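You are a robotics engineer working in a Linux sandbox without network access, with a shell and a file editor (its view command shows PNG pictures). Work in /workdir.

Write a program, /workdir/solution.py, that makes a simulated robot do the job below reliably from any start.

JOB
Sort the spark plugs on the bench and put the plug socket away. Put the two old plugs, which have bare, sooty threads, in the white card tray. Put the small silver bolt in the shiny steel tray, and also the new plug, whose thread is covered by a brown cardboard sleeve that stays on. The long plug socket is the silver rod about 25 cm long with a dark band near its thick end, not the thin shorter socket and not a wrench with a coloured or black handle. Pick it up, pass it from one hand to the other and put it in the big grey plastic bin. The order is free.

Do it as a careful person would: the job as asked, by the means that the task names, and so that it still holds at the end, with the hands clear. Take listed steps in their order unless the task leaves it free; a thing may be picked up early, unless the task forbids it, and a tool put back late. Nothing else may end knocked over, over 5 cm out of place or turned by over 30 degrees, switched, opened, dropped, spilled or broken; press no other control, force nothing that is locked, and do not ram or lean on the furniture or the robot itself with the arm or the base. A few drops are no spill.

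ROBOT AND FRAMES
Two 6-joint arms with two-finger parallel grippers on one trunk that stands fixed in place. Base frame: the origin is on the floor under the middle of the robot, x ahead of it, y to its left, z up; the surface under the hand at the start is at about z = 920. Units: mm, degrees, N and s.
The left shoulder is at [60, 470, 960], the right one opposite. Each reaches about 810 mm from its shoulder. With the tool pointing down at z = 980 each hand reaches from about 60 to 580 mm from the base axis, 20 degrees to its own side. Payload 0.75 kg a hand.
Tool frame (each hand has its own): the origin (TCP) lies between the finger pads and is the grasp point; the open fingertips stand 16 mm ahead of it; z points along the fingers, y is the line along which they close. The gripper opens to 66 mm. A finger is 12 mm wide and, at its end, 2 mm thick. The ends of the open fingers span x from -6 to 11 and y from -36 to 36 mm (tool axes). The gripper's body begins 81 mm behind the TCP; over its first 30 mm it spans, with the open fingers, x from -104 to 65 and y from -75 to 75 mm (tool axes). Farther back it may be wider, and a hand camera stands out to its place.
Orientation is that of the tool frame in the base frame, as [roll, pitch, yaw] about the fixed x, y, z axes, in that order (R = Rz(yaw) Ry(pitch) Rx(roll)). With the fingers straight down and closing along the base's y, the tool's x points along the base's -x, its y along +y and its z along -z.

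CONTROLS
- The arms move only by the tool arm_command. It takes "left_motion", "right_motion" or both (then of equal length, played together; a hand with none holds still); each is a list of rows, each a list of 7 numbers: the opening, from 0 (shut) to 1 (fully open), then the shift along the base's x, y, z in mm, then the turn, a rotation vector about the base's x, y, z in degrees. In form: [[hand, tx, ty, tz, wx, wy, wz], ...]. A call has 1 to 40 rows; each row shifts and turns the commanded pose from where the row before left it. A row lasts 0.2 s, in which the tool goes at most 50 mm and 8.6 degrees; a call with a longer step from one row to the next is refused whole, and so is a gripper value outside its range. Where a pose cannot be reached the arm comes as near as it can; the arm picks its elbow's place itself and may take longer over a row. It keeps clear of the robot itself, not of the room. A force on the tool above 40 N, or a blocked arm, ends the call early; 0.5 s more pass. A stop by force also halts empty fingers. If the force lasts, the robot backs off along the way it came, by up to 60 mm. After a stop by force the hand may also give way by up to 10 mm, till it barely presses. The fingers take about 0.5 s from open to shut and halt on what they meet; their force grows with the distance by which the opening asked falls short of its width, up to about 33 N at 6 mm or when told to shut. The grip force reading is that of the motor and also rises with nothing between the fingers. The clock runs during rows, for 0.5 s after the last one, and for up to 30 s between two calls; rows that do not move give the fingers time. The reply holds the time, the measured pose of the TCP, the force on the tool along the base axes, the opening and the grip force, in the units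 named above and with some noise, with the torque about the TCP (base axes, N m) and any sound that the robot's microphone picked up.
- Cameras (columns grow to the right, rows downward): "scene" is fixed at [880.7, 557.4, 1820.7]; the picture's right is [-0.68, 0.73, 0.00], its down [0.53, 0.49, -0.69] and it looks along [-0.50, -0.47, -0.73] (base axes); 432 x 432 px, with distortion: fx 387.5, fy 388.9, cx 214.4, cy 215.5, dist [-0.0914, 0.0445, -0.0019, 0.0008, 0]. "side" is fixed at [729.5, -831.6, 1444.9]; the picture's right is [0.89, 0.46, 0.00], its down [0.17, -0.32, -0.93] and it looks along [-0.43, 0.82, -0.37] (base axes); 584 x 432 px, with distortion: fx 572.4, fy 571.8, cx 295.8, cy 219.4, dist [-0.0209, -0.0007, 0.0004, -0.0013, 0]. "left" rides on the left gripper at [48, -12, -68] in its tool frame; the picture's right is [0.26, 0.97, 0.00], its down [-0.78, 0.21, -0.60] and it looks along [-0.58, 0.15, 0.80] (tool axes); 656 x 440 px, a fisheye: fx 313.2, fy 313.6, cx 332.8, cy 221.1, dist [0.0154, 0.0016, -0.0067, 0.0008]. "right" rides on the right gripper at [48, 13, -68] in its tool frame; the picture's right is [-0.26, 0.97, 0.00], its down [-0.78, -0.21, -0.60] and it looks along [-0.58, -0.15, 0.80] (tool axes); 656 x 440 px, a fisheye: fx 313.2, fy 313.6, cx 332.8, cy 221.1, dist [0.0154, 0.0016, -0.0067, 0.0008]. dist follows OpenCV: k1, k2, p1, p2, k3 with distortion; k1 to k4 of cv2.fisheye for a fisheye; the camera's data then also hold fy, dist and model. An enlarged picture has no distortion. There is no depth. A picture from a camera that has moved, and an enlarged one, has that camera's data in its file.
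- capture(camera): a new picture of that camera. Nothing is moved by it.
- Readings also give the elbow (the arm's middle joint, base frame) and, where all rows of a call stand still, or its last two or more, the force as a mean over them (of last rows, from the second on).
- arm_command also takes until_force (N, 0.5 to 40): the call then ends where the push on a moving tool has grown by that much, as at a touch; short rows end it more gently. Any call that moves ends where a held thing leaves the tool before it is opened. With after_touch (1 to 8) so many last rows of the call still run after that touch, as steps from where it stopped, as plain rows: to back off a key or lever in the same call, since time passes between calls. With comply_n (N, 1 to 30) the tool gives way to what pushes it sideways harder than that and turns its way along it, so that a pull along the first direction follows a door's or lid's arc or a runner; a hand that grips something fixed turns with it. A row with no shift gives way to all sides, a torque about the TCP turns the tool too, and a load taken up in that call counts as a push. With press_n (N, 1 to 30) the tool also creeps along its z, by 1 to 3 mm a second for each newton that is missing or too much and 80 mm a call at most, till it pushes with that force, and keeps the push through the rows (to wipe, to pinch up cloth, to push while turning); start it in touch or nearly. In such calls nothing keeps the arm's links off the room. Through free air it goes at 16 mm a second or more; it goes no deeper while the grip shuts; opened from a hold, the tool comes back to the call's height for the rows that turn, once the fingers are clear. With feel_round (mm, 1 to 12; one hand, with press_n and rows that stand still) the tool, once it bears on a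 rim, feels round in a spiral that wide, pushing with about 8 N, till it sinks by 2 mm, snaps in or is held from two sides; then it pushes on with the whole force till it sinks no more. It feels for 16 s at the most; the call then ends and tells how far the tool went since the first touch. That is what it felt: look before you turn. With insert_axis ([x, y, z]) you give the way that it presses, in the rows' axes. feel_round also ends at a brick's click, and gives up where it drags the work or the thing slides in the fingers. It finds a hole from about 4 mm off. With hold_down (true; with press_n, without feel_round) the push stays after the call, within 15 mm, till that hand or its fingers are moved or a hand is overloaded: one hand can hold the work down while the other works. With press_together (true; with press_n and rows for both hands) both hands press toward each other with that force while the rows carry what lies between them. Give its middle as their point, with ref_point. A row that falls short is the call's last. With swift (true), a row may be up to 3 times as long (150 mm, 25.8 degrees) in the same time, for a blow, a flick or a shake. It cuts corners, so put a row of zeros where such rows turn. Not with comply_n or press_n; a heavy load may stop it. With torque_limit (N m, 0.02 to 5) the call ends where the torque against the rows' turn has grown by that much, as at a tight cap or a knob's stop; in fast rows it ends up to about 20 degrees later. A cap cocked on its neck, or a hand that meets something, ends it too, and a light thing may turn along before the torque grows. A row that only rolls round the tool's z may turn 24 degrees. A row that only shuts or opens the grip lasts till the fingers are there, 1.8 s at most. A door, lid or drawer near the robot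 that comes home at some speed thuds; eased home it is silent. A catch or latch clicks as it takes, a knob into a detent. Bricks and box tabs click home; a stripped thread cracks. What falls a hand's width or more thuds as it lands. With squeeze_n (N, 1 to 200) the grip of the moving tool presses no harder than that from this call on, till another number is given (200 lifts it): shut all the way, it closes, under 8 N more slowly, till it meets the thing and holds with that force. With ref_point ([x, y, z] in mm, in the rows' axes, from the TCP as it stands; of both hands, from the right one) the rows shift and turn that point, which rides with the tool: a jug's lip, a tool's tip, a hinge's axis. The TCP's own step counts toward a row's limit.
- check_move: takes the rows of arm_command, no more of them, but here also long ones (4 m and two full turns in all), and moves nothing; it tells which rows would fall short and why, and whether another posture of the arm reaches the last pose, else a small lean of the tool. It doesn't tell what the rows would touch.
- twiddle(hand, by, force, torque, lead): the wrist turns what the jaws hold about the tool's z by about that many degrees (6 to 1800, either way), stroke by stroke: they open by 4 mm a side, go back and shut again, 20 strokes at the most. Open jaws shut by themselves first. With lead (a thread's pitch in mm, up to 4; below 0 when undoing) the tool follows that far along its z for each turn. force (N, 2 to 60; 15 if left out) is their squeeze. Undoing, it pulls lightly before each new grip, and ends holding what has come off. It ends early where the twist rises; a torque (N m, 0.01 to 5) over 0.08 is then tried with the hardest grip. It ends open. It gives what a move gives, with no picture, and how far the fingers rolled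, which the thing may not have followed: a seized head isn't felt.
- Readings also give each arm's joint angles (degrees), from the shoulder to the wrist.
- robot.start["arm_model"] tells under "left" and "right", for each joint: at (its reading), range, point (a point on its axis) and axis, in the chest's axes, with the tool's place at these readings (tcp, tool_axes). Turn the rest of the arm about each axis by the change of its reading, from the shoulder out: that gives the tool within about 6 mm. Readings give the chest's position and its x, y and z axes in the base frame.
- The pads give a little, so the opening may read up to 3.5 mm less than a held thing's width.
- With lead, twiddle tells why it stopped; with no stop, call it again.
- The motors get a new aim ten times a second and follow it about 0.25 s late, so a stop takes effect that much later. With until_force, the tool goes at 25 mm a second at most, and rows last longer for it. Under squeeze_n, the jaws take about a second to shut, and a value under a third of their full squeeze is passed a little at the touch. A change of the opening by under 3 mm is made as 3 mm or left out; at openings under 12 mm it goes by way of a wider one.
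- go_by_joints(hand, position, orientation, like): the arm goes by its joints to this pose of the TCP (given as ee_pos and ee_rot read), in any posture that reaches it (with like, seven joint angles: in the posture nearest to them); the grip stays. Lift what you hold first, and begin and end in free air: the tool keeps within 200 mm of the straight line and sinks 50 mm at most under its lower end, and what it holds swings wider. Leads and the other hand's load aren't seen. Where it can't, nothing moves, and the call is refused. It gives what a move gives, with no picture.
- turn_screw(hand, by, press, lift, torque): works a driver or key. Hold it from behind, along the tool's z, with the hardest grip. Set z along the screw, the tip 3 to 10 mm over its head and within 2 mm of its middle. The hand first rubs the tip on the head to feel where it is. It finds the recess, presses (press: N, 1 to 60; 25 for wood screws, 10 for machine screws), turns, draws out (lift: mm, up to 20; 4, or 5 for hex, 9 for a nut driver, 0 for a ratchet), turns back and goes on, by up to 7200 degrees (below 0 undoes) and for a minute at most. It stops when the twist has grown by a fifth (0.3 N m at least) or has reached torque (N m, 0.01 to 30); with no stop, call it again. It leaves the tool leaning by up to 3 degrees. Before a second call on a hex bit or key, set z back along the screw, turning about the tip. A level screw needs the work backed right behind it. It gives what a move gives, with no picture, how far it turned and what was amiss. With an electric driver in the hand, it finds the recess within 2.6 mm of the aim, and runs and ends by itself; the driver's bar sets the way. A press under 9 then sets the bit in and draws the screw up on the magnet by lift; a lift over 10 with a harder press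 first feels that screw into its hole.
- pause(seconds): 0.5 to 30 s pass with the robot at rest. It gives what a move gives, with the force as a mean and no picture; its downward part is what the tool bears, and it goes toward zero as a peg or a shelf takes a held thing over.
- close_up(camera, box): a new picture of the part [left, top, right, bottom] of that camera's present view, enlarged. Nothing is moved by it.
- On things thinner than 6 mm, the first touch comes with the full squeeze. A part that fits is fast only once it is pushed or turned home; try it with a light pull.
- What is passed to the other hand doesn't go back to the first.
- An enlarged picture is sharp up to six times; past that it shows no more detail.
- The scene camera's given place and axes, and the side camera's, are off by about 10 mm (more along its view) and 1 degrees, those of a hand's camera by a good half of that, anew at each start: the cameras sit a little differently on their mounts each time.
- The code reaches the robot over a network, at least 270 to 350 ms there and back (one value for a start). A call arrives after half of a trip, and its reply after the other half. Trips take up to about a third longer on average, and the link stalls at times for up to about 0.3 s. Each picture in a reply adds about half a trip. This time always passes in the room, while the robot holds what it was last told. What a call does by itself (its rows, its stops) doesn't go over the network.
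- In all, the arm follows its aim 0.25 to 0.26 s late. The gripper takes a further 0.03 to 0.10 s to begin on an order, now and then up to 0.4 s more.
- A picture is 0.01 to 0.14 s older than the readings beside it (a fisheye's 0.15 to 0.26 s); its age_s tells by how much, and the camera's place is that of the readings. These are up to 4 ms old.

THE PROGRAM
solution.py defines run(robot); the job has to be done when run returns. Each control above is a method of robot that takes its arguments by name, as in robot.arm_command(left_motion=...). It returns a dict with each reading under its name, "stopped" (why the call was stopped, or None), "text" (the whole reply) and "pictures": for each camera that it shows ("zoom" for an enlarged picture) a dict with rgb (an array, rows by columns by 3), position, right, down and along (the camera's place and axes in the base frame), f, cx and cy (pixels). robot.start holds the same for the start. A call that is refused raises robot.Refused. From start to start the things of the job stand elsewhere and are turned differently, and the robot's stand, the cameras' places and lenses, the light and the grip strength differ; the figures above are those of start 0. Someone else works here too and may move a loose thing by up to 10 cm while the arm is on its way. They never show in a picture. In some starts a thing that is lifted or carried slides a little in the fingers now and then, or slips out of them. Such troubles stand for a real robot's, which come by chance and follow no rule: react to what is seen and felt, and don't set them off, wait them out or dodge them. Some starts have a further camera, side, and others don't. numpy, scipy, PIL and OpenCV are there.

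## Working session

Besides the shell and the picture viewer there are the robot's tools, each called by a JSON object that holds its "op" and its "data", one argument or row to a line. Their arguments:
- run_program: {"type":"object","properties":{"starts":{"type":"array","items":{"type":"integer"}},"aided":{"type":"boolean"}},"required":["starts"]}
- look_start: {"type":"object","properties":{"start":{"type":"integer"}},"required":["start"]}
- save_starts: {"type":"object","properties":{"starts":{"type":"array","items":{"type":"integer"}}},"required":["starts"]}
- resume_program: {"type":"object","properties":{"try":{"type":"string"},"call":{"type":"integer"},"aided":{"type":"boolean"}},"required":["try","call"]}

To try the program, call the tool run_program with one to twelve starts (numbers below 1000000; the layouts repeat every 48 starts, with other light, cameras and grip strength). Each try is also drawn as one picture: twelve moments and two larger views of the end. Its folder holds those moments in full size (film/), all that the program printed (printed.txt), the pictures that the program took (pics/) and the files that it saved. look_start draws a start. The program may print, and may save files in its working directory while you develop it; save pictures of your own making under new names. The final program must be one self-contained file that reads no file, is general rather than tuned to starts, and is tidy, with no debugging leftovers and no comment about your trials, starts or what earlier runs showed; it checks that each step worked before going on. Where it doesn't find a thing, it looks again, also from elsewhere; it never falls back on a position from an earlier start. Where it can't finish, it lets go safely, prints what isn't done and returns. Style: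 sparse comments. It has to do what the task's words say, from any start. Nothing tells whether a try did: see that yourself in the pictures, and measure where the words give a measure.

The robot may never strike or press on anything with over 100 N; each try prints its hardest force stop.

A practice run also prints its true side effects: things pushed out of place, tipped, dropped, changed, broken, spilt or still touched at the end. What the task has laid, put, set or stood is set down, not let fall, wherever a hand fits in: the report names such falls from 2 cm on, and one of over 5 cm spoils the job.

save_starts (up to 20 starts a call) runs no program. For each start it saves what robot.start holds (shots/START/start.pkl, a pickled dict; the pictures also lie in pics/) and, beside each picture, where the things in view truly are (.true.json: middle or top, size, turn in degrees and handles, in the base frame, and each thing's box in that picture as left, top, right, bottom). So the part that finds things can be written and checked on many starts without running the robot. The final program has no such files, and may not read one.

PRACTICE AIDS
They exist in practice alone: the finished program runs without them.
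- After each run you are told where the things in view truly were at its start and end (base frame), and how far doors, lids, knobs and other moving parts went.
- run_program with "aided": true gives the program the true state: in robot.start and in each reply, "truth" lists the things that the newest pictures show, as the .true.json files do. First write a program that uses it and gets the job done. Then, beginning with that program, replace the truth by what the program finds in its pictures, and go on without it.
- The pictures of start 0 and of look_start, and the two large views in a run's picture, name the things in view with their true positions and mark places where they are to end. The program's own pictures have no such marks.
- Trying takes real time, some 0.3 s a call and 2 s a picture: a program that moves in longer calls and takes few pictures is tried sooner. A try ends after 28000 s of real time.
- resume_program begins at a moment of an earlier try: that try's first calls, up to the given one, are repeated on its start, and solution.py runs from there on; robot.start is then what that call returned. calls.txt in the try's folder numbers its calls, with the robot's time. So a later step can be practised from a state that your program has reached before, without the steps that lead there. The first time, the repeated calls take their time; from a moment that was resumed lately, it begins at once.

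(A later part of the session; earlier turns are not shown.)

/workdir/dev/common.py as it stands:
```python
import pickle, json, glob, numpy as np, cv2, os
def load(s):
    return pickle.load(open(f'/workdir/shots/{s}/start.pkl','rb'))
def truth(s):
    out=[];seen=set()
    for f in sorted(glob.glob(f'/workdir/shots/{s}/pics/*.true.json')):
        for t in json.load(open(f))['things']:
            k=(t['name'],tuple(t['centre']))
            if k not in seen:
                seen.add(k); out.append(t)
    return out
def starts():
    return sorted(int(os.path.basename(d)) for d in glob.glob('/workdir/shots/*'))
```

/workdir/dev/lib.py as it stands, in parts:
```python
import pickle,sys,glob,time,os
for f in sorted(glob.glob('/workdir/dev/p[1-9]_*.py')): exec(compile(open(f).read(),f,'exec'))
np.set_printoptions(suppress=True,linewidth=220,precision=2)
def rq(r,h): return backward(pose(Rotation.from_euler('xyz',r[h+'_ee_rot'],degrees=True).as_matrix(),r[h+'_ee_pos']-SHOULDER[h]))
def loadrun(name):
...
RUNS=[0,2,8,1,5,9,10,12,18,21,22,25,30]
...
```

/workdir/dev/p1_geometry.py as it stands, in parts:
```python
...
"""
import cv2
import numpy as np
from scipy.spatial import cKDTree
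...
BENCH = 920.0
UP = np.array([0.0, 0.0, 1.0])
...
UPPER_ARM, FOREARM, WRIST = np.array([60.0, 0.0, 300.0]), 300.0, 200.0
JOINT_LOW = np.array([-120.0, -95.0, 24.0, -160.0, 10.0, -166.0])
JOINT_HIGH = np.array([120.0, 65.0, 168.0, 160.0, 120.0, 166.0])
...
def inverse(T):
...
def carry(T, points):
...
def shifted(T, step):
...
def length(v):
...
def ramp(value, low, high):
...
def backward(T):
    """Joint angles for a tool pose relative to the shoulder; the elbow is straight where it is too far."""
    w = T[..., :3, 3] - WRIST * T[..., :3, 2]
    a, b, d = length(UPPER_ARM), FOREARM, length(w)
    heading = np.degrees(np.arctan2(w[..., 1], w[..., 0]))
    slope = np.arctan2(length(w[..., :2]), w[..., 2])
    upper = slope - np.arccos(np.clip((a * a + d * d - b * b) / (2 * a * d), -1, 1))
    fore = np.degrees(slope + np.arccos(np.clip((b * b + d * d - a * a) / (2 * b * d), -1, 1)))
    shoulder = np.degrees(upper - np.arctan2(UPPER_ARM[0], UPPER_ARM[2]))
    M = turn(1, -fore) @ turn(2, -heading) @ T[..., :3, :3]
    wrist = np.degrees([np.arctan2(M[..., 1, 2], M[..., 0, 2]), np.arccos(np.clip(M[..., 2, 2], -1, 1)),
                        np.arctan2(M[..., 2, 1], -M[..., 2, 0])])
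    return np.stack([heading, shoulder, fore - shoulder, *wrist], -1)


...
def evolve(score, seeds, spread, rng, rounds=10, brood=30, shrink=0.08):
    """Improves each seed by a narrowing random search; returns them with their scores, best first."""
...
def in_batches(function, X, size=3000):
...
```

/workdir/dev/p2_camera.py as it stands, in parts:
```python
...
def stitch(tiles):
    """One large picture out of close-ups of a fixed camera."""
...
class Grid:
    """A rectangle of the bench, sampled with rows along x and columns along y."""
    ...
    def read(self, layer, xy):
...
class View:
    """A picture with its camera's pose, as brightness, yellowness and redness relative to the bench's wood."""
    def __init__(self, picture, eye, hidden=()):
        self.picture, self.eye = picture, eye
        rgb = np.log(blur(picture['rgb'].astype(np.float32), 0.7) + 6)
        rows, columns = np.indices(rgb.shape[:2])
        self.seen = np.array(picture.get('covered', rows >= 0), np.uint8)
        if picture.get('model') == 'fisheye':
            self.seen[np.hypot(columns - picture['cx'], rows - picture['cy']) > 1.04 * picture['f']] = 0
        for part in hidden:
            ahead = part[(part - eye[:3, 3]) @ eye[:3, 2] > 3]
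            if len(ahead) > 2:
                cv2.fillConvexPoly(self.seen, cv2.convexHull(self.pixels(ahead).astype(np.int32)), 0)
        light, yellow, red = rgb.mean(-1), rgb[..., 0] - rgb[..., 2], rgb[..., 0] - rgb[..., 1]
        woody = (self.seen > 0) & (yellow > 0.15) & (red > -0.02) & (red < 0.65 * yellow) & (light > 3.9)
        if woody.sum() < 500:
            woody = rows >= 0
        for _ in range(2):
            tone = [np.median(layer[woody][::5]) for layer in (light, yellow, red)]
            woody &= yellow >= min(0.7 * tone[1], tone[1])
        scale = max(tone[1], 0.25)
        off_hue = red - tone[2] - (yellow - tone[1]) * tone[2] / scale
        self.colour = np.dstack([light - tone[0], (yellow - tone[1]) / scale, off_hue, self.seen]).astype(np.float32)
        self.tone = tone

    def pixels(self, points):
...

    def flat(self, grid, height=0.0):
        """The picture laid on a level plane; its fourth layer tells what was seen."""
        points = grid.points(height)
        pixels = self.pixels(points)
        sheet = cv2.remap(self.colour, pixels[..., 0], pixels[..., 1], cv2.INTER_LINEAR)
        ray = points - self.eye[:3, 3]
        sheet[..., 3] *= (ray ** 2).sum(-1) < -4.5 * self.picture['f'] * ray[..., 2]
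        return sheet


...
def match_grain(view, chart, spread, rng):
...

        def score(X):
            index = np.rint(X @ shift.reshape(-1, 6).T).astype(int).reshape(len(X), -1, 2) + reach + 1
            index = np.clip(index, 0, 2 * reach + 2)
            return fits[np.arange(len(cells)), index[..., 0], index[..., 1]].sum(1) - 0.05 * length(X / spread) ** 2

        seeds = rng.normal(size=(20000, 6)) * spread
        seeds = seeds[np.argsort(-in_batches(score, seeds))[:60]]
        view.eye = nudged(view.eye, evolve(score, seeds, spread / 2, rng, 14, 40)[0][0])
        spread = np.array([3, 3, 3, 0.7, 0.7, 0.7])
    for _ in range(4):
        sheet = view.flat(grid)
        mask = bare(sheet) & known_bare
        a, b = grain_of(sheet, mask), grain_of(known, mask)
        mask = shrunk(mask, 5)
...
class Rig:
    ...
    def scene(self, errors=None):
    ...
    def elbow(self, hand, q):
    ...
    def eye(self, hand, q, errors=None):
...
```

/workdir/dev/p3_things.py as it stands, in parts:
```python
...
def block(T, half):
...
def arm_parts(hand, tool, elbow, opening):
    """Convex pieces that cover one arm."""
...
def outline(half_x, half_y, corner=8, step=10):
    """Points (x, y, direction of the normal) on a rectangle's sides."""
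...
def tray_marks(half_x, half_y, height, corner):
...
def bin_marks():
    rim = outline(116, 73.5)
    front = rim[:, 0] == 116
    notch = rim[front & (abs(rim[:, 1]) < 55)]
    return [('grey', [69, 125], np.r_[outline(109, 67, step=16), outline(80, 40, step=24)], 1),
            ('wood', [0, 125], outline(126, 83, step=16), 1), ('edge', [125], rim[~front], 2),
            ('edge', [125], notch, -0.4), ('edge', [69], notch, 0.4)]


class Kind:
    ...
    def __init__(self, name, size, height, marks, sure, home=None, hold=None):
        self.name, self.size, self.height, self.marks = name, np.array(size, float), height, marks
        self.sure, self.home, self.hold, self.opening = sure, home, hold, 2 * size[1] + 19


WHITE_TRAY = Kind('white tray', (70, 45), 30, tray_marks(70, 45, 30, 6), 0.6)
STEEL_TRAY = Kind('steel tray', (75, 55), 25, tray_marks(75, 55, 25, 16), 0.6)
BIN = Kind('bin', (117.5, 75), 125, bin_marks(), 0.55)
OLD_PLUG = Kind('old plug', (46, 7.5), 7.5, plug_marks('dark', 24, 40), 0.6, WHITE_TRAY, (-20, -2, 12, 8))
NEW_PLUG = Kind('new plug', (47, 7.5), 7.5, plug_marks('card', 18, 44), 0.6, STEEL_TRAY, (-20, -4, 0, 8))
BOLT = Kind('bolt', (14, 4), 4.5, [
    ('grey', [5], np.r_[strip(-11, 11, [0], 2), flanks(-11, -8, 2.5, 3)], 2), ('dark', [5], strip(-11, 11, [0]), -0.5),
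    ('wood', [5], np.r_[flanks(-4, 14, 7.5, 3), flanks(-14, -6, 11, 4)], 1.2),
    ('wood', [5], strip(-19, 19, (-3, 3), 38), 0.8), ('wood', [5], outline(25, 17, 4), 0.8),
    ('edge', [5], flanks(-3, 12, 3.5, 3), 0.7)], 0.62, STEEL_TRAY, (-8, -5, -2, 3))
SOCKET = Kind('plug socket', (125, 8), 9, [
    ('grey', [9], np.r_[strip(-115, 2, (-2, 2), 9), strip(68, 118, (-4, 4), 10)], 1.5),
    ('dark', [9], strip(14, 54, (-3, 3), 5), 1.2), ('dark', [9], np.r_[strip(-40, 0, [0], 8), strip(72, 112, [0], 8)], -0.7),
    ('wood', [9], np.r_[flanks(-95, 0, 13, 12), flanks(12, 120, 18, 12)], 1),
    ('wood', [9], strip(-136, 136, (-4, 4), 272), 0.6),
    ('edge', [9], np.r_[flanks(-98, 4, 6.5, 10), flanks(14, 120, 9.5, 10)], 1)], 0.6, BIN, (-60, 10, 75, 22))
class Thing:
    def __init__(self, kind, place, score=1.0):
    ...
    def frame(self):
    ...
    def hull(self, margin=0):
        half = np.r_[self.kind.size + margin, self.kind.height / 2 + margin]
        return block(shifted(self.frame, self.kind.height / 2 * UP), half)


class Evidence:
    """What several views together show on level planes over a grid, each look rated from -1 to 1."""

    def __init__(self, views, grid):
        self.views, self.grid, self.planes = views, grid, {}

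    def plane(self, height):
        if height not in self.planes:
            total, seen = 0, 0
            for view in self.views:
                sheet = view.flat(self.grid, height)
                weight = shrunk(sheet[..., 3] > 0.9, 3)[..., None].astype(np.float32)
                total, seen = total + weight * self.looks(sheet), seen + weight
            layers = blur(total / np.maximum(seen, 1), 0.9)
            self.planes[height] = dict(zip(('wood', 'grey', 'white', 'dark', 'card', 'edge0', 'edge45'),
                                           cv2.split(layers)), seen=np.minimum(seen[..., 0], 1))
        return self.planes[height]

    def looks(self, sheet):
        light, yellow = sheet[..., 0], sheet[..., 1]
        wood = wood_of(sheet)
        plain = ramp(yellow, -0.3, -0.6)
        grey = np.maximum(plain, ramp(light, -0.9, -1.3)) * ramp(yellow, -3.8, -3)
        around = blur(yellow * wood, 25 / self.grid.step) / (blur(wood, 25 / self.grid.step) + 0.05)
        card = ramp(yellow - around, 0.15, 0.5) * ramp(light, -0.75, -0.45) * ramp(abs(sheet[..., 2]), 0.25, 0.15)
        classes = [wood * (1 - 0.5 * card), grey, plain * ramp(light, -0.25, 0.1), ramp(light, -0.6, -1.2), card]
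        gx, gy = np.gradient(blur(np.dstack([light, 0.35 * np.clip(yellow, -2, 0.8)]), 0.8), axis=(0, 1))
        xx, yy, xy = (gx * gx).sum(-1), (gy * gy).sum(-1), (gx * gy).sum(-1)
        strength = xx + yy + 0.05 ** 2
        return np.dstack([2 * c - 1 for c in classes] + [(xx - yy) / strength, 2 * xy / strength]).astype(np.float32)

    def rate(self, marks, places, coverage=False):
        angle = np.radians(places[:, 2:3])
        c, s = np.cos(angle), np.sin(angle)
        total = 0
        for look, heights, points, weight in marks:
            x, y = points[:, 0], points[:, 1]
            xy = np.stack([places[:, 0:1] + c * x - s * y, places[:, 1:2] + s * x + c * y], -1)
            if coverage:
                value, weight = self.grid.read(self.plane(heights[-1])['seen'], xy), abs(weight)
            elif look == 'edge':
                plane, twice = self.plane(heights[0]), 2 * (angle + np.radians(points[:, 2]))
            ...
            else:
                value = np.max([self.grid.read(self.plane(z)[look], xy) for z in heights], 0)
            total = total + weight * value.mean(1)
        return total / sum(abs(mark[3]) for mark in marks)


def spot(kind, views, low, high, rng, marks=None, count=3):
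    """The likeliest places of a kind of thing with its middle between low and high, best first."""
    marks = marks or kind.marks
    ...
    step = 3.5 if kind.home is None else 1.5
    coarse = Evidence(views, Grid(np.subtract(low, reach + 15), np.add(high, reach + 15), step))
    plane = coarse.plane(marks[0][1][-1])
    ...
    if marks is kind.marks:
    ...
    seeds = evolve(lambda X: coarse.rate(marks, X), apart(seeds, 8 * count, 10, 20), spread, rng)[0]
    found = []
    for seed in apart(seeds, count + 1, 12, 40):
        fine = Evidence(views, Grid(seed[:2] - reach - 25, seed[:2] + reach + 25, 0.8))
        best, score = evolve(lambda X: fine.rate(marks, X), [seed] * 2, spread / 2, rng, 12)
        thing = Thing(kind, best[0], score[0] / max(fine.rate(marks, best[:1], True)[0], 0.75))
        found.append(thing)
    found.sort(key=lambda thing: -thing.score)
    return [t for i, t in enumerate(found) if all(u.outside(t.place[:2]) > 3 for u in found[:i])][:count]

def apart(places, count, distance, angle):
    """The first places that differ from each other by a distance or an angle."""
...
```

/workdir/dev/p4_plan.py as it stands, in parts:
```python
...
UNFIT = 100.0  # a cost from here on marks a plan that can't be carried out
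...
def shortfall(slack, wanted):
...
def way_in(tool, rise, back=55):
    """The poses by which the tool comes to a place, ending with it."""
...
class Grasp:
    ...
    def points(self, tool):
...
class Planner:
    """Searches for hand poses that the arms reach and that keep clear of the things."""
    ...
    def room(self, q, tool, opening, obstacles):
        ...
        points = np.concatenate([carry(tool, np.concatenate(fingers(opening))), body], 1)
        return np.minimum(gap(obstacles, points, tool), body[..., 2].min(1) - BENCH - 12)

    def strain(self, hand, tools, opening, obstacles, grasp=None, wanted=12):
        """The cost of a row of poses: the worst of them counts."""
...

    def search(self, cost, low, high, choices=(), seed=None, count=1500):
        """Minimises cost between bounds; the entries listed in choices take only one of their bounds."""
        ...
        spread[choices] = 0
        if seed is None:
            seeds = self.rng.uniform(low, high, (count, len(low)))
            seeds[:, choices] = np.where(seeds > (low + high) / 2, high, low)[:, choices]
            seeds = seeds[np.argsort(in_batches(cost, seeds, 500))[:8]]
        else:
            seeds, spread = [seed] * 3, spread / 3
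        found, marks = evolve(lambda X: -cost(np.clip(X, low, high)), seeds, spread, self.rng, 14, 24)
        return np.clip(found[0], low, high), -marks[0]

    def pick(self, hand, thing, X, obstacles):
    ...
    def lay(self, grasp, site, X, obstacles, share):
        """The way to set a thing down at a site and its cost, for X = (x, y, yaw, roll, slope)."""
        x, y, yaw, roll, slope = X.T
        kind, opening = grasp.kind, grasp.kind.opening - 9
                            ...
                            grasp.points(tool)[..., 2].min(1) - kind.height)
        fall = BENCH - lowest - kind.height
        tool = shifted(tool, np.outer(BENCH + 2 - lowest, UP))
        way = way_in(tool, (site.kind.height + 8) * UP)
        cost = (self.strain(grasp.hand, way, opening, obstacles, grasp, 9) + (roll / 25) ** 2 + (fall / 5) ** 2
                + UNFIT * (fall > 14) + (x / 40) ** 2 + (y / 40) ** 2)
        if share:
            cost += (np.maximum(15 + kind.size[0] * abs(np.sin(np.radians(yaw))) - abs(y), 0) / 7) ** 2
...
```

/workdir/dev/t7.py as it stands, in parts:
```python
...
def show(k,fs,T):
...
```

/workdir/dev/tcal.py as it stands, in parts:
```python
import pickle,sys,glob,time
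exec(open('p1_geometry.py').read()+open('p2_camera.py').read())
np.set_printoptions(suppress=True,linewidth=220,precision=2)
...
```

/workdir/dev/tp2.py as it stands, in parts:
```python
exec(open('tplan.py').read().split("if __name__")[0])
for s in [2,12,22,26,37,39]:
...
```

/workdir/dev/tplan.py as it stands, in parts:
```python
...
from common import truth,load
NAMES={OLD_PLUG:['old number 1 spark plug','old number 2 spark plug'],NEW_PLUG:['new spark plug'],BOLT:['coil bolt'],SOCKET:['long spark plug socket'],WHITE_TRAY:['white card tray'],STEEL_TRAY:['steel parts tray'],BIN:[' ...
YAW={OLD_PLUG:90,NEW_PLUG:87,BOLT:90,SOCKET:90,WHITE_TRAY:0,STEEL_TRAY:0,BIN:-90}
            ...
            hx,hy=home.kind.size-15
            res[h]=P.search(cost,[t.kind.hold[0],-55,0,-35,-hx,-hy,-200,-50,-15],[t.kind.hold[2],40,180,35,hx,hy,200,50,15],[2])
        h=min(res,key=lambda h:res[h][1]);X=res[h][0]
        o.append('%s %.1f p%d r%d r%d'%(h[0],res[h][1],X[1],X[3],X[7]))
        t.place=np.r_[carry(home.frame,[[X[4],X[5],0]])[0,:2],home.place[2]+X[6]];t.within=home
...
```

```bash
cd /workdir/dev; python3 - <<'E'
p='p1_geometry.py';s=open(p).read()
s=s.replace('''relative to the shoulder; the elbow is straight where it is too far."""''','''relative to the shoulder; where it is too far, the elbow is out of range."""''')
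s=s.replace("[heading, shoulder, fore - shoulder, *wrist]","[heading, shoulder, fore - shoulder - 0.3 * np.maximum(d - a - b, 0), *wrist]")
s=s.replace("-95.0, 24.0,","-95.0, 21.0,")
open(p,'w').write(s)
p='p3_things.py';s=open(p).read()
s=s.replace("(-20, -2, 12, 8))","(-28, -2, 28, 10))").replace("(-20, -4, 0, 8))","(-28, -4, 0, 10))")
open(p,'w').write(s)
p='p4_plan.py';s=open(p).read()
s=s.replace("- BENCH - 12)","- BENCH - 8)")
s=s.replace("(x, y, yaw, roll, slope).","(x, y, yaw, roll, slope, lift).").replace("x, y, yaw, roll, slope = X.T","x, y, yaw, roll, slope, lift = X.T")
s=s.replace("""        fall = BENCH - lowest - kind.height
        tool = shifted(tool, np.outer(BENCH + 2 - lowest, UP))
        way = way_in(tool, (site.kind.height + 8) * UP)
        cost = (self.strain(grasp.hand, way, opening, obstacles, grasp, 9) + (roll / 25) ** 2 + (fall / 5) ** 2
                + UNFIT * (fall > 14) + (x / 40) ** 2 + (y / 40) ** 2)
""","""        lift = np.maximum(lift, 0)
        fall = BENCH - lowest - kind.height + lift
        tool = shifted(tool, np.outer(BENCH + 2 - lowest + lift, UP))
        way = way_in(tool, np.outer(np.maximum(site.kind.height + 8 - lift, 10), UP))
        cost = (self.strain(grasp.hand, way, opening, obstacles, grasp, 9) + (roll / 25) ** 2 + (fall / 7) ** 2
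                + np.maximum(fall - 13, 0) + (x / 40) ** 2 + (y / 40) ** 2)
        ends = carry(inverse(site.frame), grasp.points(tool)[:, [0, -1]])[..., :2]
        cost += shortfall((site.kind.size - abs(ends)).min((1, 2)) - kind.size[1] - 2, 6)
""")
s=s.replace("""        if seed is None:
            seeds = self.rng.uniform(low, high, (count, len(low)))
            seeds[:, choices] = np.where(seeds > (low + high) / 2, high, low)[:, choices]
            seeds = seeds[np.argsort(in_batches(cost, seeds, 500))[:8]]
        else:
            seeds, spread = [seed] * 3, spread / 3
        found, marks = evolve(lambda X: -cost(np.clip(X, low, high)), seeds, spread, self.rng, 14, 24)
        return np.clip(found[0], low, high), -marks[0]
""","""
        def score(X):
            return -in_batches(cost, np.clip(X, low, high), 400)

        if seed is None:
            seeds = self.rng.uniform(low, high, (1000 * effort, len(low)))
            seeds[:, choices] = np.where(seeds > (low + high) / 2, high, low)[:, choices]
            seeds = evolve(score, seeds[np.argsort(-score(seeds))[:12 * effort]], spread, self.rng, 7, 14, 0.3)[0]
        else:
            seeds = [seed] * 2
        found, marks = evolve(score, seeds[:2 + effort], spread / 3, self.rng, 14, 30, 0.1)
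        return np.clip(found[0], low, high), -marks[0]
""").replace("seed=None, count=1500","seed=None, effort=1")
open(p,'w').write(s)
p='tplan.py';s=open(p).read()
s=s.replace("""            res[h]=P.search(cost,[t.kind.hold[0],-55,0,-35,-hx,-hy,-200,-50,-15],[t.kind.hold[2],40,180,35,hx,hy,200,50,15],[2])
""","""            for effort in (1,4):
                res[h]=P.search(cost,[t.kind.hold[0],-50,0,-35,-hx,-hy,-200,-50,-20,-15],[t.kind.hold[2],40,180,35,hx,hy,200,50,20,35],[2],effort=effort)
                if min(r[1] for r in res.values())<4: break
""").replace("'%s %.1f p%d r%d r%d'%(h[0],res[h][1],X[1],X[3],X[7])","'%s %.1f s%d,p%d r%d r%d,sl%d,up%d'%(h[0],res[h][1],X[0],X[1],X[3],X[7],X[8],max(X[9],0))")
open(p,'w').write(s)
E
export OMP_NUM_THREADS=1 OPENBLAS_NUM_THREADS=1; python3 tplan.py 2 12 22 10 & python3 tplan.py 26 37 39 24; wait
python3 - <<'E'
import sys;sys.path.insert(0,'/workdir/dev')
from common import *
job=['old number','new spark','coil bolt','long spark','white card','steel parts','parts bin']
best={}
for s in range(40):
    T=truth(s);J=[t for t in T if any(t['name'].startswith(j) for j in job)]
    p1=[t for t in T if t['name'].startswith('old number 1')][0]['centre']
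    for t in T:
        if t in J or 'size' not in t: continue
        if 'sleeve' in t['name'] and min(np.hypot(*np.subtract(t['centre'],u['centre'])[:2]) for u in J if u['name'].startswith('new'))<40: continue
        d,n=min((np.hypot(*np.subtract(t['centre'],u['centre'])[:2]),u['name']) for u in J)
        best.setdefault(t['name'],[]).append((round(d),n,s,t['size'],t['foot_top_z'][1],list(np.subtract(t['centre'],p1)[:2])))
for k,v in best.items(): print(k,min(v))
E
```

```text
286 182
2 r 21.3 s28,p-21 r9 r-20,sl-18,up0 | l 16.6 s-18,p-50 r-5 r0,sl0,up14 | l 1.6 s0,p-11 r0 r-19,sl-3,up0 | l 0.9 s-5,p17 r-5 r1,sl-2,up0 19s
286 182
26 l 17.7 s-10,p15 r-22 r-39,sl0,up9 | l 9.7 s1,p-43 r-12 r-4,sl-5,up8 | l 1.3 s0,p10 r2 r19,sl3,up0 | l 0.7 s-5,p-19 r-5 r-1,sl0,up0 20s
12 l 7.4 s-1,p-42 r-10 r-22,sl3,up7 | l 6.8 s-1,p-44 r-10 r7,sl0,up10 | l 1.3 s-8,p-17 r0 r16,sl0,up0 | l 0.7 s-4,p-15 r-6 r-3,sl0,up0 17s
37 r 5.3 s-9,p-37 r9 r2,sl-4,up5 | r 7.2 s5,p-25 r3 r-14,sl-18,up0 | l 0.2 s-4,p3 r0 r-2,sl1,up0 | l 0.2 s-4,p1 r0 r2,sl9,up0 22s
22 r 19.6 s3,p26 r23 r3,sl-20,up0 | r 11.7 s-14,p-50 r-3 r-2,sl2,up10 | l 0.6 s-4,p-13 r-1 r-4,sl-2,up0 | l 0.6 s-5,p-16 r-6 r-1,sl0,up0 20s
39 r 7.9 s-2,p-34 r-4 r-23,sl-5,up7 | r 7.7 s0,p-39 r-5 r-4,sl-6,up6 | l 1.1 s-4,p-12 r2 r17,sl2,up0 | l 0.6 s-5,p18 r-5 r0,sl0,up0 19s
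10 l 1.2 s2,p12 r-4 r-13,sl-4,up0 | l 7.7 s1,p12 r-26 r8,sl-10,up0 | l 0.2 s-4,p0 r0 r0,sl0,up0 | l 0.1 s-4,p-1 r0 r-1,sl1,up0 13s
24 l 3.2 s2,p-28 r0 r-19,sl-6,up2 | l 6.5 s-6,p-27 r-19 r-8,sl-12,up0 | l 0.8 s-5,p-1 r4 r13,sl1,up0 | l 1.1 s-5,p-21 r-5 r3,sl-8,up0 13s
number 2 plug box (304, 'parts bin', 19, [100.0, 25.0, 25.0], 945.0, [np.float64(245.0), np.float64(-571.0)])
cardboard plug sleeve (131, 'parts bin', 6, [16.0, 16.0, 33.0], 938.0, [np.float64(208.0), np.float64(-331.0)])
number 1 plug box (363, 'parts bin', 6, [100.0, 25.0, 25.0], 945.0, [np.float64(325.0), np.float64(-561.0)])
funnel (380, 'steel parts tray', 30, [135.0, 115.0, 125.0], 1045.0, [np.float64(295.0), np.float64(649.0)])
red screwdriver (163, 'steel parts tray', 23, [30.0, 30.0, 201.0], 952.0, [np.float64(320.0), np.float64(314.0)])
short extension bar (320, 'steel parts tray', 31, [18.0, 18.0, 75.0], 942.0, [np.float64(350.0), np.float64(478.0)])
```

```bash
cd /workdir/dev
cat > t10.py <<'E'
exec(open('t7.py').read().split("if __name__")[0])
def things(T): return {n:Thing(k,[*T[n]['centre'][:2],T[n]['yaw']+YAW[k]]) for k in NAMES for n in NAMES[k] if n in T}
def samp(v,th,xs,ys,z):
    P=carry(th.frame,[(x,y,z) for x in xs for y in ys]);U=v.pixels(P)[None]
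    c=cv2.remap(v.colour,U[...,0],U[...,1],cv2.INTER_LINEAR)[0];return np.median(c[:,:3],0)
for s in RUNS:
    L,rig=loadrun(s);v=View(stitch(L['tiles']),rig.scene());W=things(L['T']);r=range(-30,31,10)
    n=spot(NEW_PLUG,[v],W['new spark plug'].place[:2]-15,W['new spark plug'].place[:2]+15,np.random.default_rng(0))[0]
    print(s,np.round(v.eye[:3,3]),np.round(v.tone,2),'bin',samp(v,W['parts bin'],range(-100,100,10),r,120),'white',samp(v,W['white card tray'],r,r,15),'steel',samp(v,W['steel parts tray'],r,r,15),'floor',samp(v,Thing(BIN,[L['T']['old number 1 spark plug']['centre'][0]-105,0,0]),[0],range(-300,300,10),0),'card',samp(v,n,range(20,42,2),[-3,0,3],7),'by',samp(v,n,range(20,42,2),[-20,20],7))
E
python3 t10.py
```

```text
0 [ 885.  565. 1824.] [4.83 0.34 0.13] bin [-0.1  -1.72 -0.04] white [ 0.54 -1.15 -0.03] steel [ 0.63 -1.21 -0.  ] floor [-2.08 -1.57  0.01] card [ 0.24  0.45 -0.02] by [ 0.09 -0.06  0.01]
2 [1272.   82. 1629.] [4.93 0.25 0.06] bin [-0.3  -2.36 -0.1 ] white [ 0.48 -1.6  -0.07] steel [-0.02 -1.69 -0.05] floor [-2.15 -2.34 -0.06] card [ 0.27  0.58 -0.01] by [0.07 0.08 0.01]
8 [ 348. -552. 1879.] [5.07 0.4  0.18] bin [ 0.3  -1.21  0.01] white [ 0.45 -0.89  0.  ] steel [-0.1  -1.19  0.01] floor [-1.02 -0.62  0.01] card [ 0.09  0.54 -0.04] by [-0.03  0.2  -0.  ]
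1 [ 644. -727. 1693.] [5.06 0.31 0.1 ] bin [ 0.11 -1.73 -0.05] white [ 0.48 -1.2  -0.04] steel [-0.41 -1.6  -0.05] floor [-0.18 -1.13 -0.03] card [-0.04  0.88 -0.01] by [-0.05  0.45 -0.  ]
5 [ 635. -677. 1770.] [5.06 0.38 0.16] bin [-0.24 -1.3   0.  ] white [ 0.47 -0.98 -0.01] steel [-0.4  -1.08 -0.  ] floor [-0.89 -1.33  0.01] card [-0.03  0.71 -0.04] by [-0.07  0.38 -0.01]
9 [ 620. -652. 1811.] [4.94 0.36 0.14] bin [-0.31 -1.38 -0.  ] white [ 0.48 -1.09 -0.01] steel [-0.39 -1.27 -0.01] floor [-0.34 -0.95 -0.  ] card [ 0.08  0.72 -0.04] by [-0.01  0.38 -0.01]
10 [ 646.  687. 1844.] [4.92 0.31 0.11] bin [-0.31 -1.91 -0.04] white [ 0.44 -1.23 -0.03] steel [ 0.64 -1.01 -0.  ] floor [-0.38 -1.22 -0.01] card [ 0.21  0.54 -0.02] by [-0.    0.04  0.01]
12 [ 329. -685. 1792.] [4.79 0.35 0.14] bin [ 0.23 -1.54 -0.01] white [ 0.56 -1.15 -0.01] steel [-0.35 -1.36 -0.01] floor [-1.28 -0.76 -0.  ] card [ 0.11  0.71 -0.03] by [-0.04  0.35 -0.01]
18 [ 935.  214. 1928.] [5.06 0.33 0.13] bin [-0.02 -1.71 -0.02] white [ 0.48 -1.14 -0.02] steel [ 0.46 -1.16 -0.  ] floor [-2.24 -1.7  -0.01] card [ 0.26  0.48 -0.03] by [ 0.06 -0.    0.01]
21 [ 240. -603. 1872.] [4.89 0.37 0.13] bin [ 0.12 -1.46 -0.03] white [ 0.51 -1.11 -0.03] steel [-0.41 -1.32 -0.03] floor [-1.33 -0.57 -0.01] card [ 0.1   0.62 -0.02] by [-0.07  0.29 -0.  ]
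22 [ 338.  698. 1765.] [4.83 0.37 0.14] bin [-0.29 -1.54 -0.01] white [ 0.35 -1.08 -0.02] steel [ 0.73 -1.   -0.  ] floor [-0.6  -0.57  0.01] card [-0.03  0.63 -0.03] by [-0.16  0.11  0.01]
25 [  85. -563. 1890.] [4.89 0.3  0.09] bin [ 0.17 -1.83 -0.06] white [ 0.53 -1.38 -0.05] steel [-0.23 -1.79 -0.06] floor [-1.35 -0.71 -0.02] card [ 0.11  0.77 -0.  ] by [-0.03  0.29  0.01]
30 [ 624. -743. 1975.] [5.12 0.28 0.11] bin [ 0.2  -1.69 -0.01] white [ 0.42 -1.14 -0.02] steel [-0.18 -1.59 -0.01] floor [-0.65 -1.19 -0.  ] card [ 0.1   0.75 -0.03] by [-0.04  0.28 -0.  ]
```

```bash
cd /workdir/dev; python3 - <<'E'
p='p2_camera.py';s=open(p).read()
s=s.replace("""        for part in hidden:
            ahead = part[(part - eye[:3, 3]) @ eye[:3, 2] > 3]
            if len(ahead) > 2:
                cv2.fillConvexPoly(self.seen, cv2.convexHull(self.pixels(ahead).astype(np.int32)), 0)
""","""        self.seen = self.around(hidden)
""")
s=s.replace("""off_hue, self.seen]).astype(np.float32)
        self.tone = tone
""","""off_hue]).astype(np.float32)

    def around(self, parts):
        seen = self.seen.copy()
        for part in parts:
            ahead = part[(part - self.eye[:3, 3]) @ self.eye[:3, 2] > 3]
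            if len(ahead) > 2:
                cv2.fillConvexPoly(seen, cv2.convexHull(self.pixels(ahead).astype(np.int32)), 0)
        return seen

    def without(self, parts):
        \"\"\"The same view, blind where these convex parts show.\"\"\"
        view = copy.copy(self)
        view.seen = self.around(parts)
        return view
""")
s=s.replace("""    def flat(self, grid, height=0.0):""","""    def flat(self, grid, height=0.0, coarsest=4.5):""")
s=s.replace("""        sheet = cv2.remap(self.colour, pixels[..., 0], pixels[..., 1], cv2.INTER_LINEAR)
        ray = points - self.eye[:3, 3]
        sheet[..., 3] *= (ray ** 2).sum(-1) < -4.5 * self.picture['f'] * ray[..., 2]
        return sheet
""","""        colour, seen = (cv2.remap(layer, pixels, None, cv2.INTER_LINEAR) for layer in (self.colour, self.seen))
        ray = points - self.eye[:3, 3]
        return np.dstack([colour, seen * ((ray ** 2).sum(-1) < -coarsest * self.picture['f'] * ray[..., 2])])
""")
open(p,'w').write(s)
p='p1_geometry.py';s=open(p).read()
s=s.replace("import cv2\n","import copy\nimport itertools\n\nimport cv2\n")
open(p,'w').write(s)
p='p3_things.py';s=open(p).read()
s=s.replace("ramp(yellow - around, 0.15, 0.5)","ramp(yellow - around, 0.1, 0.33)")
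s=s.replace("""    def __init__(self, views, grid):
        self.views, self.grid, self.planes = views, grid, {}""","""    def __init__(self, views, grid, coarsest):
        self.views, self.grid, self.coarsest, self.planes = views, grid, coarsest, {}""")
s=s.replace("view.flat(self.grid, height)","view.flat(self.grid, height, self.coarsest)")
s=s.replace("np.add(high, reach + 15), step))","np.add(high, reach + 15), step), kind.coarsest)").replace("reach + 25, 0.8))","reach + 25, 0.8), kind.coarsest)")
s=s.replace("""sure, home, hold, 2 * size[1] + 19
""","""sure, home, hold, 2 * size[1] + 19
        self.coarsest = min(4.5, 0.4 * size[1])
""")
s=s.replace("""    return [('grey', [69, 125], np.r_[outline(109, 67, step=16), outline(80, 40, step=24)], 1),
""","""    return [('grey', [69, 125], np.r_[outline(109, 67, step=16), outline(80, 40, step=24)], 1),
            ('grey', [0], outline(109, 67, step=16), 1), ('dark', [125], outline(80, 40, step=24), -0.4),
""")
s=s.replace("""        half = np.r_[self.kind.size + margin, self.kind.height / 2 + margin]
        return block(shifted(self.frame, self.kind.height / 2 * UP), half)""","""        middle = self.kind.height if self.kind.home else self.kind.height / 2
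        return block(shifted(self.frame, middle * UP), np.r_[self.kind.size, middle] + margin)""")
s=s.replace("tray_marks(70, 45, 30, 6), 0.6)","tray_marks(70, 45, 30, 6) + [\n    ('dark', [30], outline(64, 39), -0.5), ('white', [0, 30], outline(50, 28), 0.3)], 0.6)")
open(p,'w').write(s)
E
cat > t11.py <<'E'
exec(open('t7.py').read().split("if __name__")[0])
for s in RUNS[int(sys.argv[1])::2]:
    L,rig=loadrun(s);v=View(stitch(L['tiles']),rig.scene());rng=np.random.default_rng(0);t=time.time();o=[]
    for k in (BIN,STEEL_TRAY,WHITE_TRAY,SOCKET,NEW_PLUG,OLD_PLUG,BOLT):
        fs=spot(k,[v],(250,-720),(790,720),rng,count=len(NAMES[k])+1);o.append(show(k,fs,L['T'])+(str(fs[-1].place.astype(int)[:2]) if fs[-1].score>.6 else ''))
        v=v.without([f.hull(2) for f in fs[:len(NAMES[k])]])
    print(s,' | '.join(o),'%.0fs'%(time.time()-t),flush=True)
E
export OMP_NUM_THREADS=1 OPENBLAS_NUM_THREADS=1; python3 t11.py 0 & python3 t11.py 1; wait
```

```text
0 bin 0.60(5,0)[ 434 -225] | steel 0.95(6,0) [0.72][566  67] | white 0.90(5,0)[559  66] | plug  0.82(6,0) [0.51] | new p 0.95(6,-2) [0.53] | old p 0.89(6,-4) 0.89(5,-5) [0.63][ 624 -436] | bolt 0.94(5,35) [0.70][ 755 -251] 17s
2 bin 0.59(3,0) | steel 0.95(3,0) [0.76][634 -31] | white 0.89(1,0)[630 -33] | plug  0.79(3,-2)[526 322] | new p 0.91(3,0) [0.47] | old p 0.92(1,-4) 0.92(3,-3) [0.49] | bolt 0.96(1,28) [0.81][765 358] 21s
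8 bin 0.76(6,0)[ 438 -319] | steel 0.90(5,0) [0.70][590 -31] | white 0.82(9,1)[588 -24] | plug  0.88(6,0)[483 279] | new p 0.69(6,-3) [0.53] | old p 0.84(8,-3) 0.82(9,-3) [0.53] | bolt 0.93(8,30) [0.82][719 341] 16s
1 bin 0.66(2,0)[ 388 -167] | steel 0.93(0,0) [0.65][496  71] | white 0.85(1,0)[505  68] | plug  0.88(18,0)[429 443] | new p 0.75(1,-3) [0.66][ 625 -324] | old p 0.85(2,-3) [0.62] [0.46] | bolt 0.90(1,21) [0.79][674 461] 15s
5 bin 0.62(1,0)[ 344 -138] | steel 0.92(3,0) [0.69][483 102] | white 0.83(1,0)[478 103] | plug  0.88(4,0)[379 479] | new p 0.71(1,-3) [0.61][690 631] | old p 0.84(1,-2) 0.84(1,-3) [0.51] | bolt 0.92(1,24) [0.80][623 505] 13s
9 bin 0.65(4,0)[ 401 -140] | steel 0.92(5,0) [0.81][541 162] | white 0.84(3,0)[544 165] | plug  0.87(5,0)[429 480] | new p 0.73(1,-3) [0.62][727 630] | old p 0.87(1,-2) 0.86(0,-2) [0.64][722 626] | bolt 0.94(2,25) [0.82][661 538] 15s
10 bin 0.72(3,0)[396 -80] | steel 0.91(2,0) [0.71][531 139] | white 0.93(2,0)[522 143] | plug  0.75(0,-2)[428 424] | new p 0.96(1,-1) [0.47] | old p 0.89(1,-5) 0.89(1,-4) [0.56] | bolt 0.96(2,37) [0.78][655 496] 16s
12 bin 0.80(6,0)[ 496 -347] | steel 0.90(4,0) [0.84][625  12] | white 0.84(6,0)[625  17] | plug  0.88(8,0)[523 331] | new p 0.82(2,-3) [0.48] | old p 0.85(3,-2) 0.85(3,-2) [0.60] | bolt 0.91(3,28) [0.70][ 778 -488] 17s
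18 bin 0.53(1,0) | steel 0.95(3,0) [0.70][522 159] | white 0.91(2,0)[523 152] | plug  0.91(5,0)[423 426] | new p 0.94(5,0) [0.59] | old p 0.92(3,-3) 0.91(3,-3) [0.55] | bolt 0.95(4,32) [0.86][728 581] 13s
21 bin 0.67(3,0)[ 403 -233] | steel 0.89(1,0) [0.69][537  58] | white 0.84(0,0)[533  61] | plug  0.89(5,0)[428 380] | new p 0.81(2,-2) [0.62][ 551 -280] | old p 0.87(2,-3) 0.87(2,-4) [0.45] | bolt 0.94(2,29) [0.84][664 442] 14s
22 bin 0.74(10,0)[ 514 -252] | steel 0.96(7,0) [0.81][654 -11] | white 0.89(9,0) [0.66][ 746 -651] | plug  0.70(4,0) [0.56] | new p 0.92(6,-1) [0.41] | old p 0.83(7,-5) 0.81(8,-5) [0.72][ 793 -544] | bolt 0.91(5,44) [0.81][763 391] 18s
25 bin 0.72(3,0)[ 407 -135] | steel 0.92(4,-1) [0.88][550  86] | white 0.85(2,0)[555  89] | plug  0.91(3,0)[431 425] | new p 0.88(5,-2) [0.53] | old p 0.87(4,-4) 0.87(3,-4) [0.61][ 602 -451] | bolt 0.91(3,26) [0.83][666 488] 15s
30 bin 0.70(7,0)[ 391 -600] | steel 0.92(11,0) [0.70][ 540 -289] | white 0.85(10,0)[ 536 -284] | plug  0.89(10,0)[439  22] | new p 0.82(11,-3) [0.41] | old p 0.91(10,-3) 0.89(9,-4) [0.53] | bolt 0.96(10,27) [0.84][669  87] 13s
```

```bash
cd /workdir/dev; python3 - <<'E'
p='p3_things.py';s=open(p).read()
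s=s.replace("""            else:
                value = np.max([""","""            elif look == 'clear':
                value = np.sort(self.grid.read(self.plane(heights[0])['wood'], xy), 1)[:, :2]
            else:
                value = np.max([""")
s=s.replace("('wood', [5], outline(25, 17, 4), 0.8),","('clear', [5], outline(22, 15, 1, 2.5), 1.3),")
s=s.replace("""('grey', [0], outline(109, 67, step=16), 1), ('dark', [125], outline(80, 40, step=24), -0.4),
""","""('grey', [0], outline(109, 67, step=16), 1),
""")
s=s.replace("""def apart(""","""def settle(kind, views, seeds, spread, rng, marks=None):
    \"\"\"The thing that fits best near some places, and how much of it the views show.\"\"\"
    marks, reach, seeds = marks or kind.marks, length(kind.size), np.array(seeds)
    grid = Grid(seeds[:, :2].min(0) - reach - 30, seeds[:, :2].max(0) + reach + 30, 0.8 if kind.home else 1.2)
    evidence = Evidence(views, grid, kind.coarsest)
    spread = spread * np.array([1, 1, 1 / np.radians(reach)])
    best, score = evolve(lambda X: evidence.rate(marks, X), np.repeat(seeds, 3, 0), spread, rng, 14, shrink=0.05)
    shown = evidence.rate(marks, best[:1], True)[0]
    return Thing(kind, best[0], score[0] / max(shown, 0.65)), shown


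def apart(""")
s=s.replace("""    found = []
    for seed in apart(seeds, count + 1, 12, 40):
        fine = Evidence(views, Grid(seed[:2] - reach - 25, seed[:2] + reach + 25, 0.8), kind.coarsest)
        best, score = evolve(lambda X: fine.rate(marks, X), [seed] * 2, spread / 2, rng, 12)
        thing = Thing(kind, best[0], score[0] / max(fine.rate(marks, best[:1], True)[0], 0.75))
        found.append(thing)
""","""    found = [settle(kind, views, [seed, seed + [0, 0, 180]], step, rng, marks)[0]
             for seed in apart(seeds, count + 2, 15, 360)]
""")
open(p,'w').write(s)
E
cat > t12.py <<'E'
exec(open('t7.py').read().split("if __name__")[0])
for s in RUNS[3:][int(sys.argv[1])::2]:
    L,rig=loadrun(s);v=View(stitch(L['tiles']),rig.scene());rng=np.random.default_rng(0);T=L['T']
    W=[settle(k,[v],[[*T[n]['centre'][:2],T[n]['yaw']+YAW[k]+(30 if k is BOLT else 0)]],6,rng)[0] for k in NAMES for n in NAMES[k] if n in T]
    hv=[]
    for m in L['moves']:
        h=m['hand'];q=rq(m['r'],h);hv.append(View(m['pic'],rig.eye(h,q),arm_parts(h,rig.tool(h,q),rig.elbow(h,q),66)[:6]))
    for w in W:
        o=[]
        for u in hv:
            t,sh=settle(w.kind,[u.without([x.hull(2) for x in W if x.kind.home is None and x is not w and x.kind.height>w.kind.height])],[w.place],5,rng)
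            if sh>.6:
                d=(t.place[:2]-w.place[:2])@w.frame[:2,:2]
                o.append('%.2f(%d,%d,%d)'%(t.score,*d.round(),round(t.place[2]-w.place[2])))
                if w.kind is BIN: o[-1]+='f%.2f'%settle(BIN,[u],[w.place+[0,0,180]],3,rng)[0].score
        print(s,w.kind.name[:6],'%.2f'%w.score+('f%.2f'%settle(BIN,[v],[w.place+[0,0,180]],3,rng)[0].score if w.kind is BIN else ''),' '.join(o))
E
export OMP_NUM_THREADS=1 OPENBLAS_NUM_THREADS=1; python3 t12.py 0 >a.txt & python3 t12.py 1 >b.txt; wait; cat a.txt b.txt | sort -k2,3 -s
```

```text
18 bin 0.51f0.41 0.80(1,-3,0)f0.66
5 bin 0.60f0.56 0.87(0,1,-1)f0.79
1 bin 0.64f0.49 0.70(1,2,0)f0.58 0.84(3,2,0)f0.73
9 bin 0.64f0.54 0.58(2,1,-1)f0.47 0.84(2,3,1)f0.76
21 bin 0.66f0.59 0.63(5,1,0)f0.54
30 bin 0.68f0.62 0.76(0,4,1)f0.60 0.84(0,1,0)f0.71 0.76(-1,2,0)f0.58
10 bin 0.70f0.63 0.81(0,-2,0)f0.78
25 bin 0.71f0.55 0.77(-2,0,-1)f0.73
22 bin 0.76f0.60 0.76(-1,3,0)f0.65 0.80(0,2,0)f0.76
12 bin 0.80f0.78 0.85(0,0,0)f0.71 0.92(0,1,0)f0.82
25 bolt 0.80 0.75(-5,-2,15) 0.71(0,0,13) 0.93(-2,-1,15)
12 bolt 0.81 0.82(0,0,3) 0.92(0,-1,9)
1 bolt 0.82 0.79(0,0,13) 0.94(2,1,15)
9 bolt 0.86 0.74(1,-1,13) 0.92(2,0,11)
21 bolt 0.87 0.85(0,0,3) 0.91(1,0,7)
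5 bolt 0.87 0.73(-1,-1,14) 0.78(2,1,6) 0.92(2,0,16)
22 bolt 0.89 0.83(2,0,-12) 0.91(0,-1,-1)
18 bolt 0.92 0.83(4,-1,6) 0.66(9,1,10) 0.91(5,-1,11)
30 bolt 0.95 0.92(2,-1,8) 0.90(2,0,7) 0.91(2,-3,17)
10 bolt 0.96 0.75(-1,0,-1) 0.65(7,0,-4) 0.93(3,0,-1)
1 new pl 0.75 0.92(3,1,2) 0.95(5,1,2) 0.89(6,2,3)
9 new pl 0.73 0.80(5,2,-4) 0.89(2,0,2) 0.95(3,0,3) 0.94(1,1,3)
12 new pl 0.82 0.93(3,1,4) 0.93(1,1,2)
21 new pl 0.81 0.67(3,0,-1) 0.70(-1,1,-5)
25 new pl 0.88 0.91(0,1,1) 0.95(1,1,1) 0.93(0,2,1)
5 new pl 0.71 0.93(3,0,1) 0.94(4,1,2) 0.92(4,1,1)
10 new pl 0.96 0.81(3,2,5) 0.95(4,1,1) 0.92(5,2,2)
18 new pl 0.94 0.88(4,-1,-2) 0.95(5,0,-1) 0.93(5,0,1)
22 new pl 0.92 0.90(4,0,1) 0.91(3,0,0)
30 new pl 0.82 0.89(4,1,-1) 0.79(4,1,-1) 0.92(5,3,4)
1 old pl 0.82 0.82(2,0,0) 0.70(-1,1,0)
1 old pl 0.76 0.82(2,0,-1)
9 old pl 0.86 0.83(3,0,-1)
9 old pl 0.87 0.83(4,0,-1)
12 old pl 0.85 0.80(1,-1,-1) 0.60(4,-2,-9) 0.74(1,-2,-3)
12 old pl 0.85 0.79(2,0,-3)
21 old pl 0.87 0.79(2,-2,1)
21 old pl 0.87 0.81(2,0,0)
25 old pl 0.87 0.86(-1,0,0) 0.79(1,-1,2) 0.82(2,0,0)
25 old pl 0.87 0.85(-1,0,1) 0.82(2,0,0)
5 old pl 0.84 0.81(4,-2,0) 0.85(2,-2,-2)
5 old pl 0.85 0.81(4,-1,-1) 0.82(2,-2,-2)
10 old pl 0.89 0.85(2,2,1) 0.84(4,2,1)
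10 old pl 0.89 0.74(3,1,1) 0.87(1,0,2)
18 old pl 0.91 0.77(5,1,0)
18 old pl 0.91 0.79(2,0,-1) 0.86(0,-1,0)
22 old pl 0.83 0.84(-1,1,3) 0.71(4,1,2) 0.82(4,0,-1)
22 old pl 0.81 0.80(0,0,1)
30 old pl 0.91 0.82(2,0,0) 0.85(2,1,0) 0.74(6,-2,-5)
30 old pl 0.90 0.78(3,1,-1) 0.81(3,1,-1) 0.64(-20,6,12)
1 plug s 0.88 0.89(-16,-2,1) 0.85(-12,-1,1)
9 plug s 0.86 0.90(-3,0,0) 0.84(-4,0,1)
12 plug s 0.88 0.80(-9,0,4) 0.86(-2,-2,1)
21 plug s 0.90 0.82(-5,-2,0) 0.88(1,-1,0)
25 plug s 0.91 0.90(-3,-1,0) 0.86(1,-1,0)
5 plug s 0.88 0.89(-3,0,0) 0.85(-2,-1,1)
10 plug s 0.75 0.84(1,2,2) 0.84(5,1,3)
18 plug s 0.90 0.87(-2,-1,1) 0.83(2,-1,1)
22 plug s 0.70 0.84(1,2,3) 0.84(10,-2,0)
30 plug s 0.89 0.80(6,-1,0)
10 steel  0.91 0.86(-1,3,0) 0.94(-2,0,0) 0.92(-1,0,0) 0.78(3,-2,0)
12 steel  0.92 0.85(0,-2,0) 0.86(-3,-3,0) 0.91(-3,-2,0) 0.80(-2,1,1)
21 steel  0.92 0.94(-3,-2,1) 0.31(-33,8,-1)
9 steel  0.93 0.84(2,-4,0) 0.93(-5,-3,-1) 0.93(-4,-1,1) 0.82(-2,1,1)
5 steel  0.93 0.88(-6,-3,0) 0.93(-1,-3,0) 0.92(-3,-2,0) 0.78(-1,-2,-1)
1 steel  0.94 0.88(6,2,-1) 0.92(0,2,-1) 0.93(3,1,0) 0.82(1,1,0)
25 steel  0.94 0.90(1,-2,0) 0.89(-3,-2,1) 0.91(-2,1,0) 0.83(-3,1,1)
30 steel  0.94 0.92(-2,-3,1) 0.74(-1,2,0)
18 steel  0.96 0.79(-5,6,0) 0.92(1,2,0)
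22 steel  0.96 0.84(2,6,1) 0.78(2,1,0) 0.91(-2,1,0) 0.79(-2,2,0)
25 white  0.80 0.83(-3,1,-2) 0.86(-2,0,-1) 0.88(-4,1,0) 0.90(-2,1,-1)
5 white  0.84 0.78(1,1,0) 0.85(0,-1,0) 0.90(-1,-1,1)
12 white  0.85 0.86(1,-1,-2) 0.86(2,3,0) 0.91(3,2,0)
21 white  0.85 0.78(5,1,3) 0.87(0,3,0) 0.85(4,4,0) 0.88(2,3,1)
9 white  0.86 0.80(-2,-1,0) 0.83(4,-1,1) 0.86(3,-1,1) 0.86(2,-1,1) 0.91(0,-1,0)
1 white  0.87 0.83(2,3,0) 0.89(2,0,0)
30 white  0.87 0.88(0,2,0) 0.69(24,3,2)
22 white  0.89 0.83(1,2,0) 0.85(0,-1,0)
18 white  0.92 0.72(-4,0,2) 0.82(2,1,1) 0.87(1,-2,0) 0.88(2,0,0) 0.92(1,0,0)
10 white  0.93 0.84(-1,1,0) 0.83(1,0,1) 0.87(0,0,0) 0.90(0,1,0)
```

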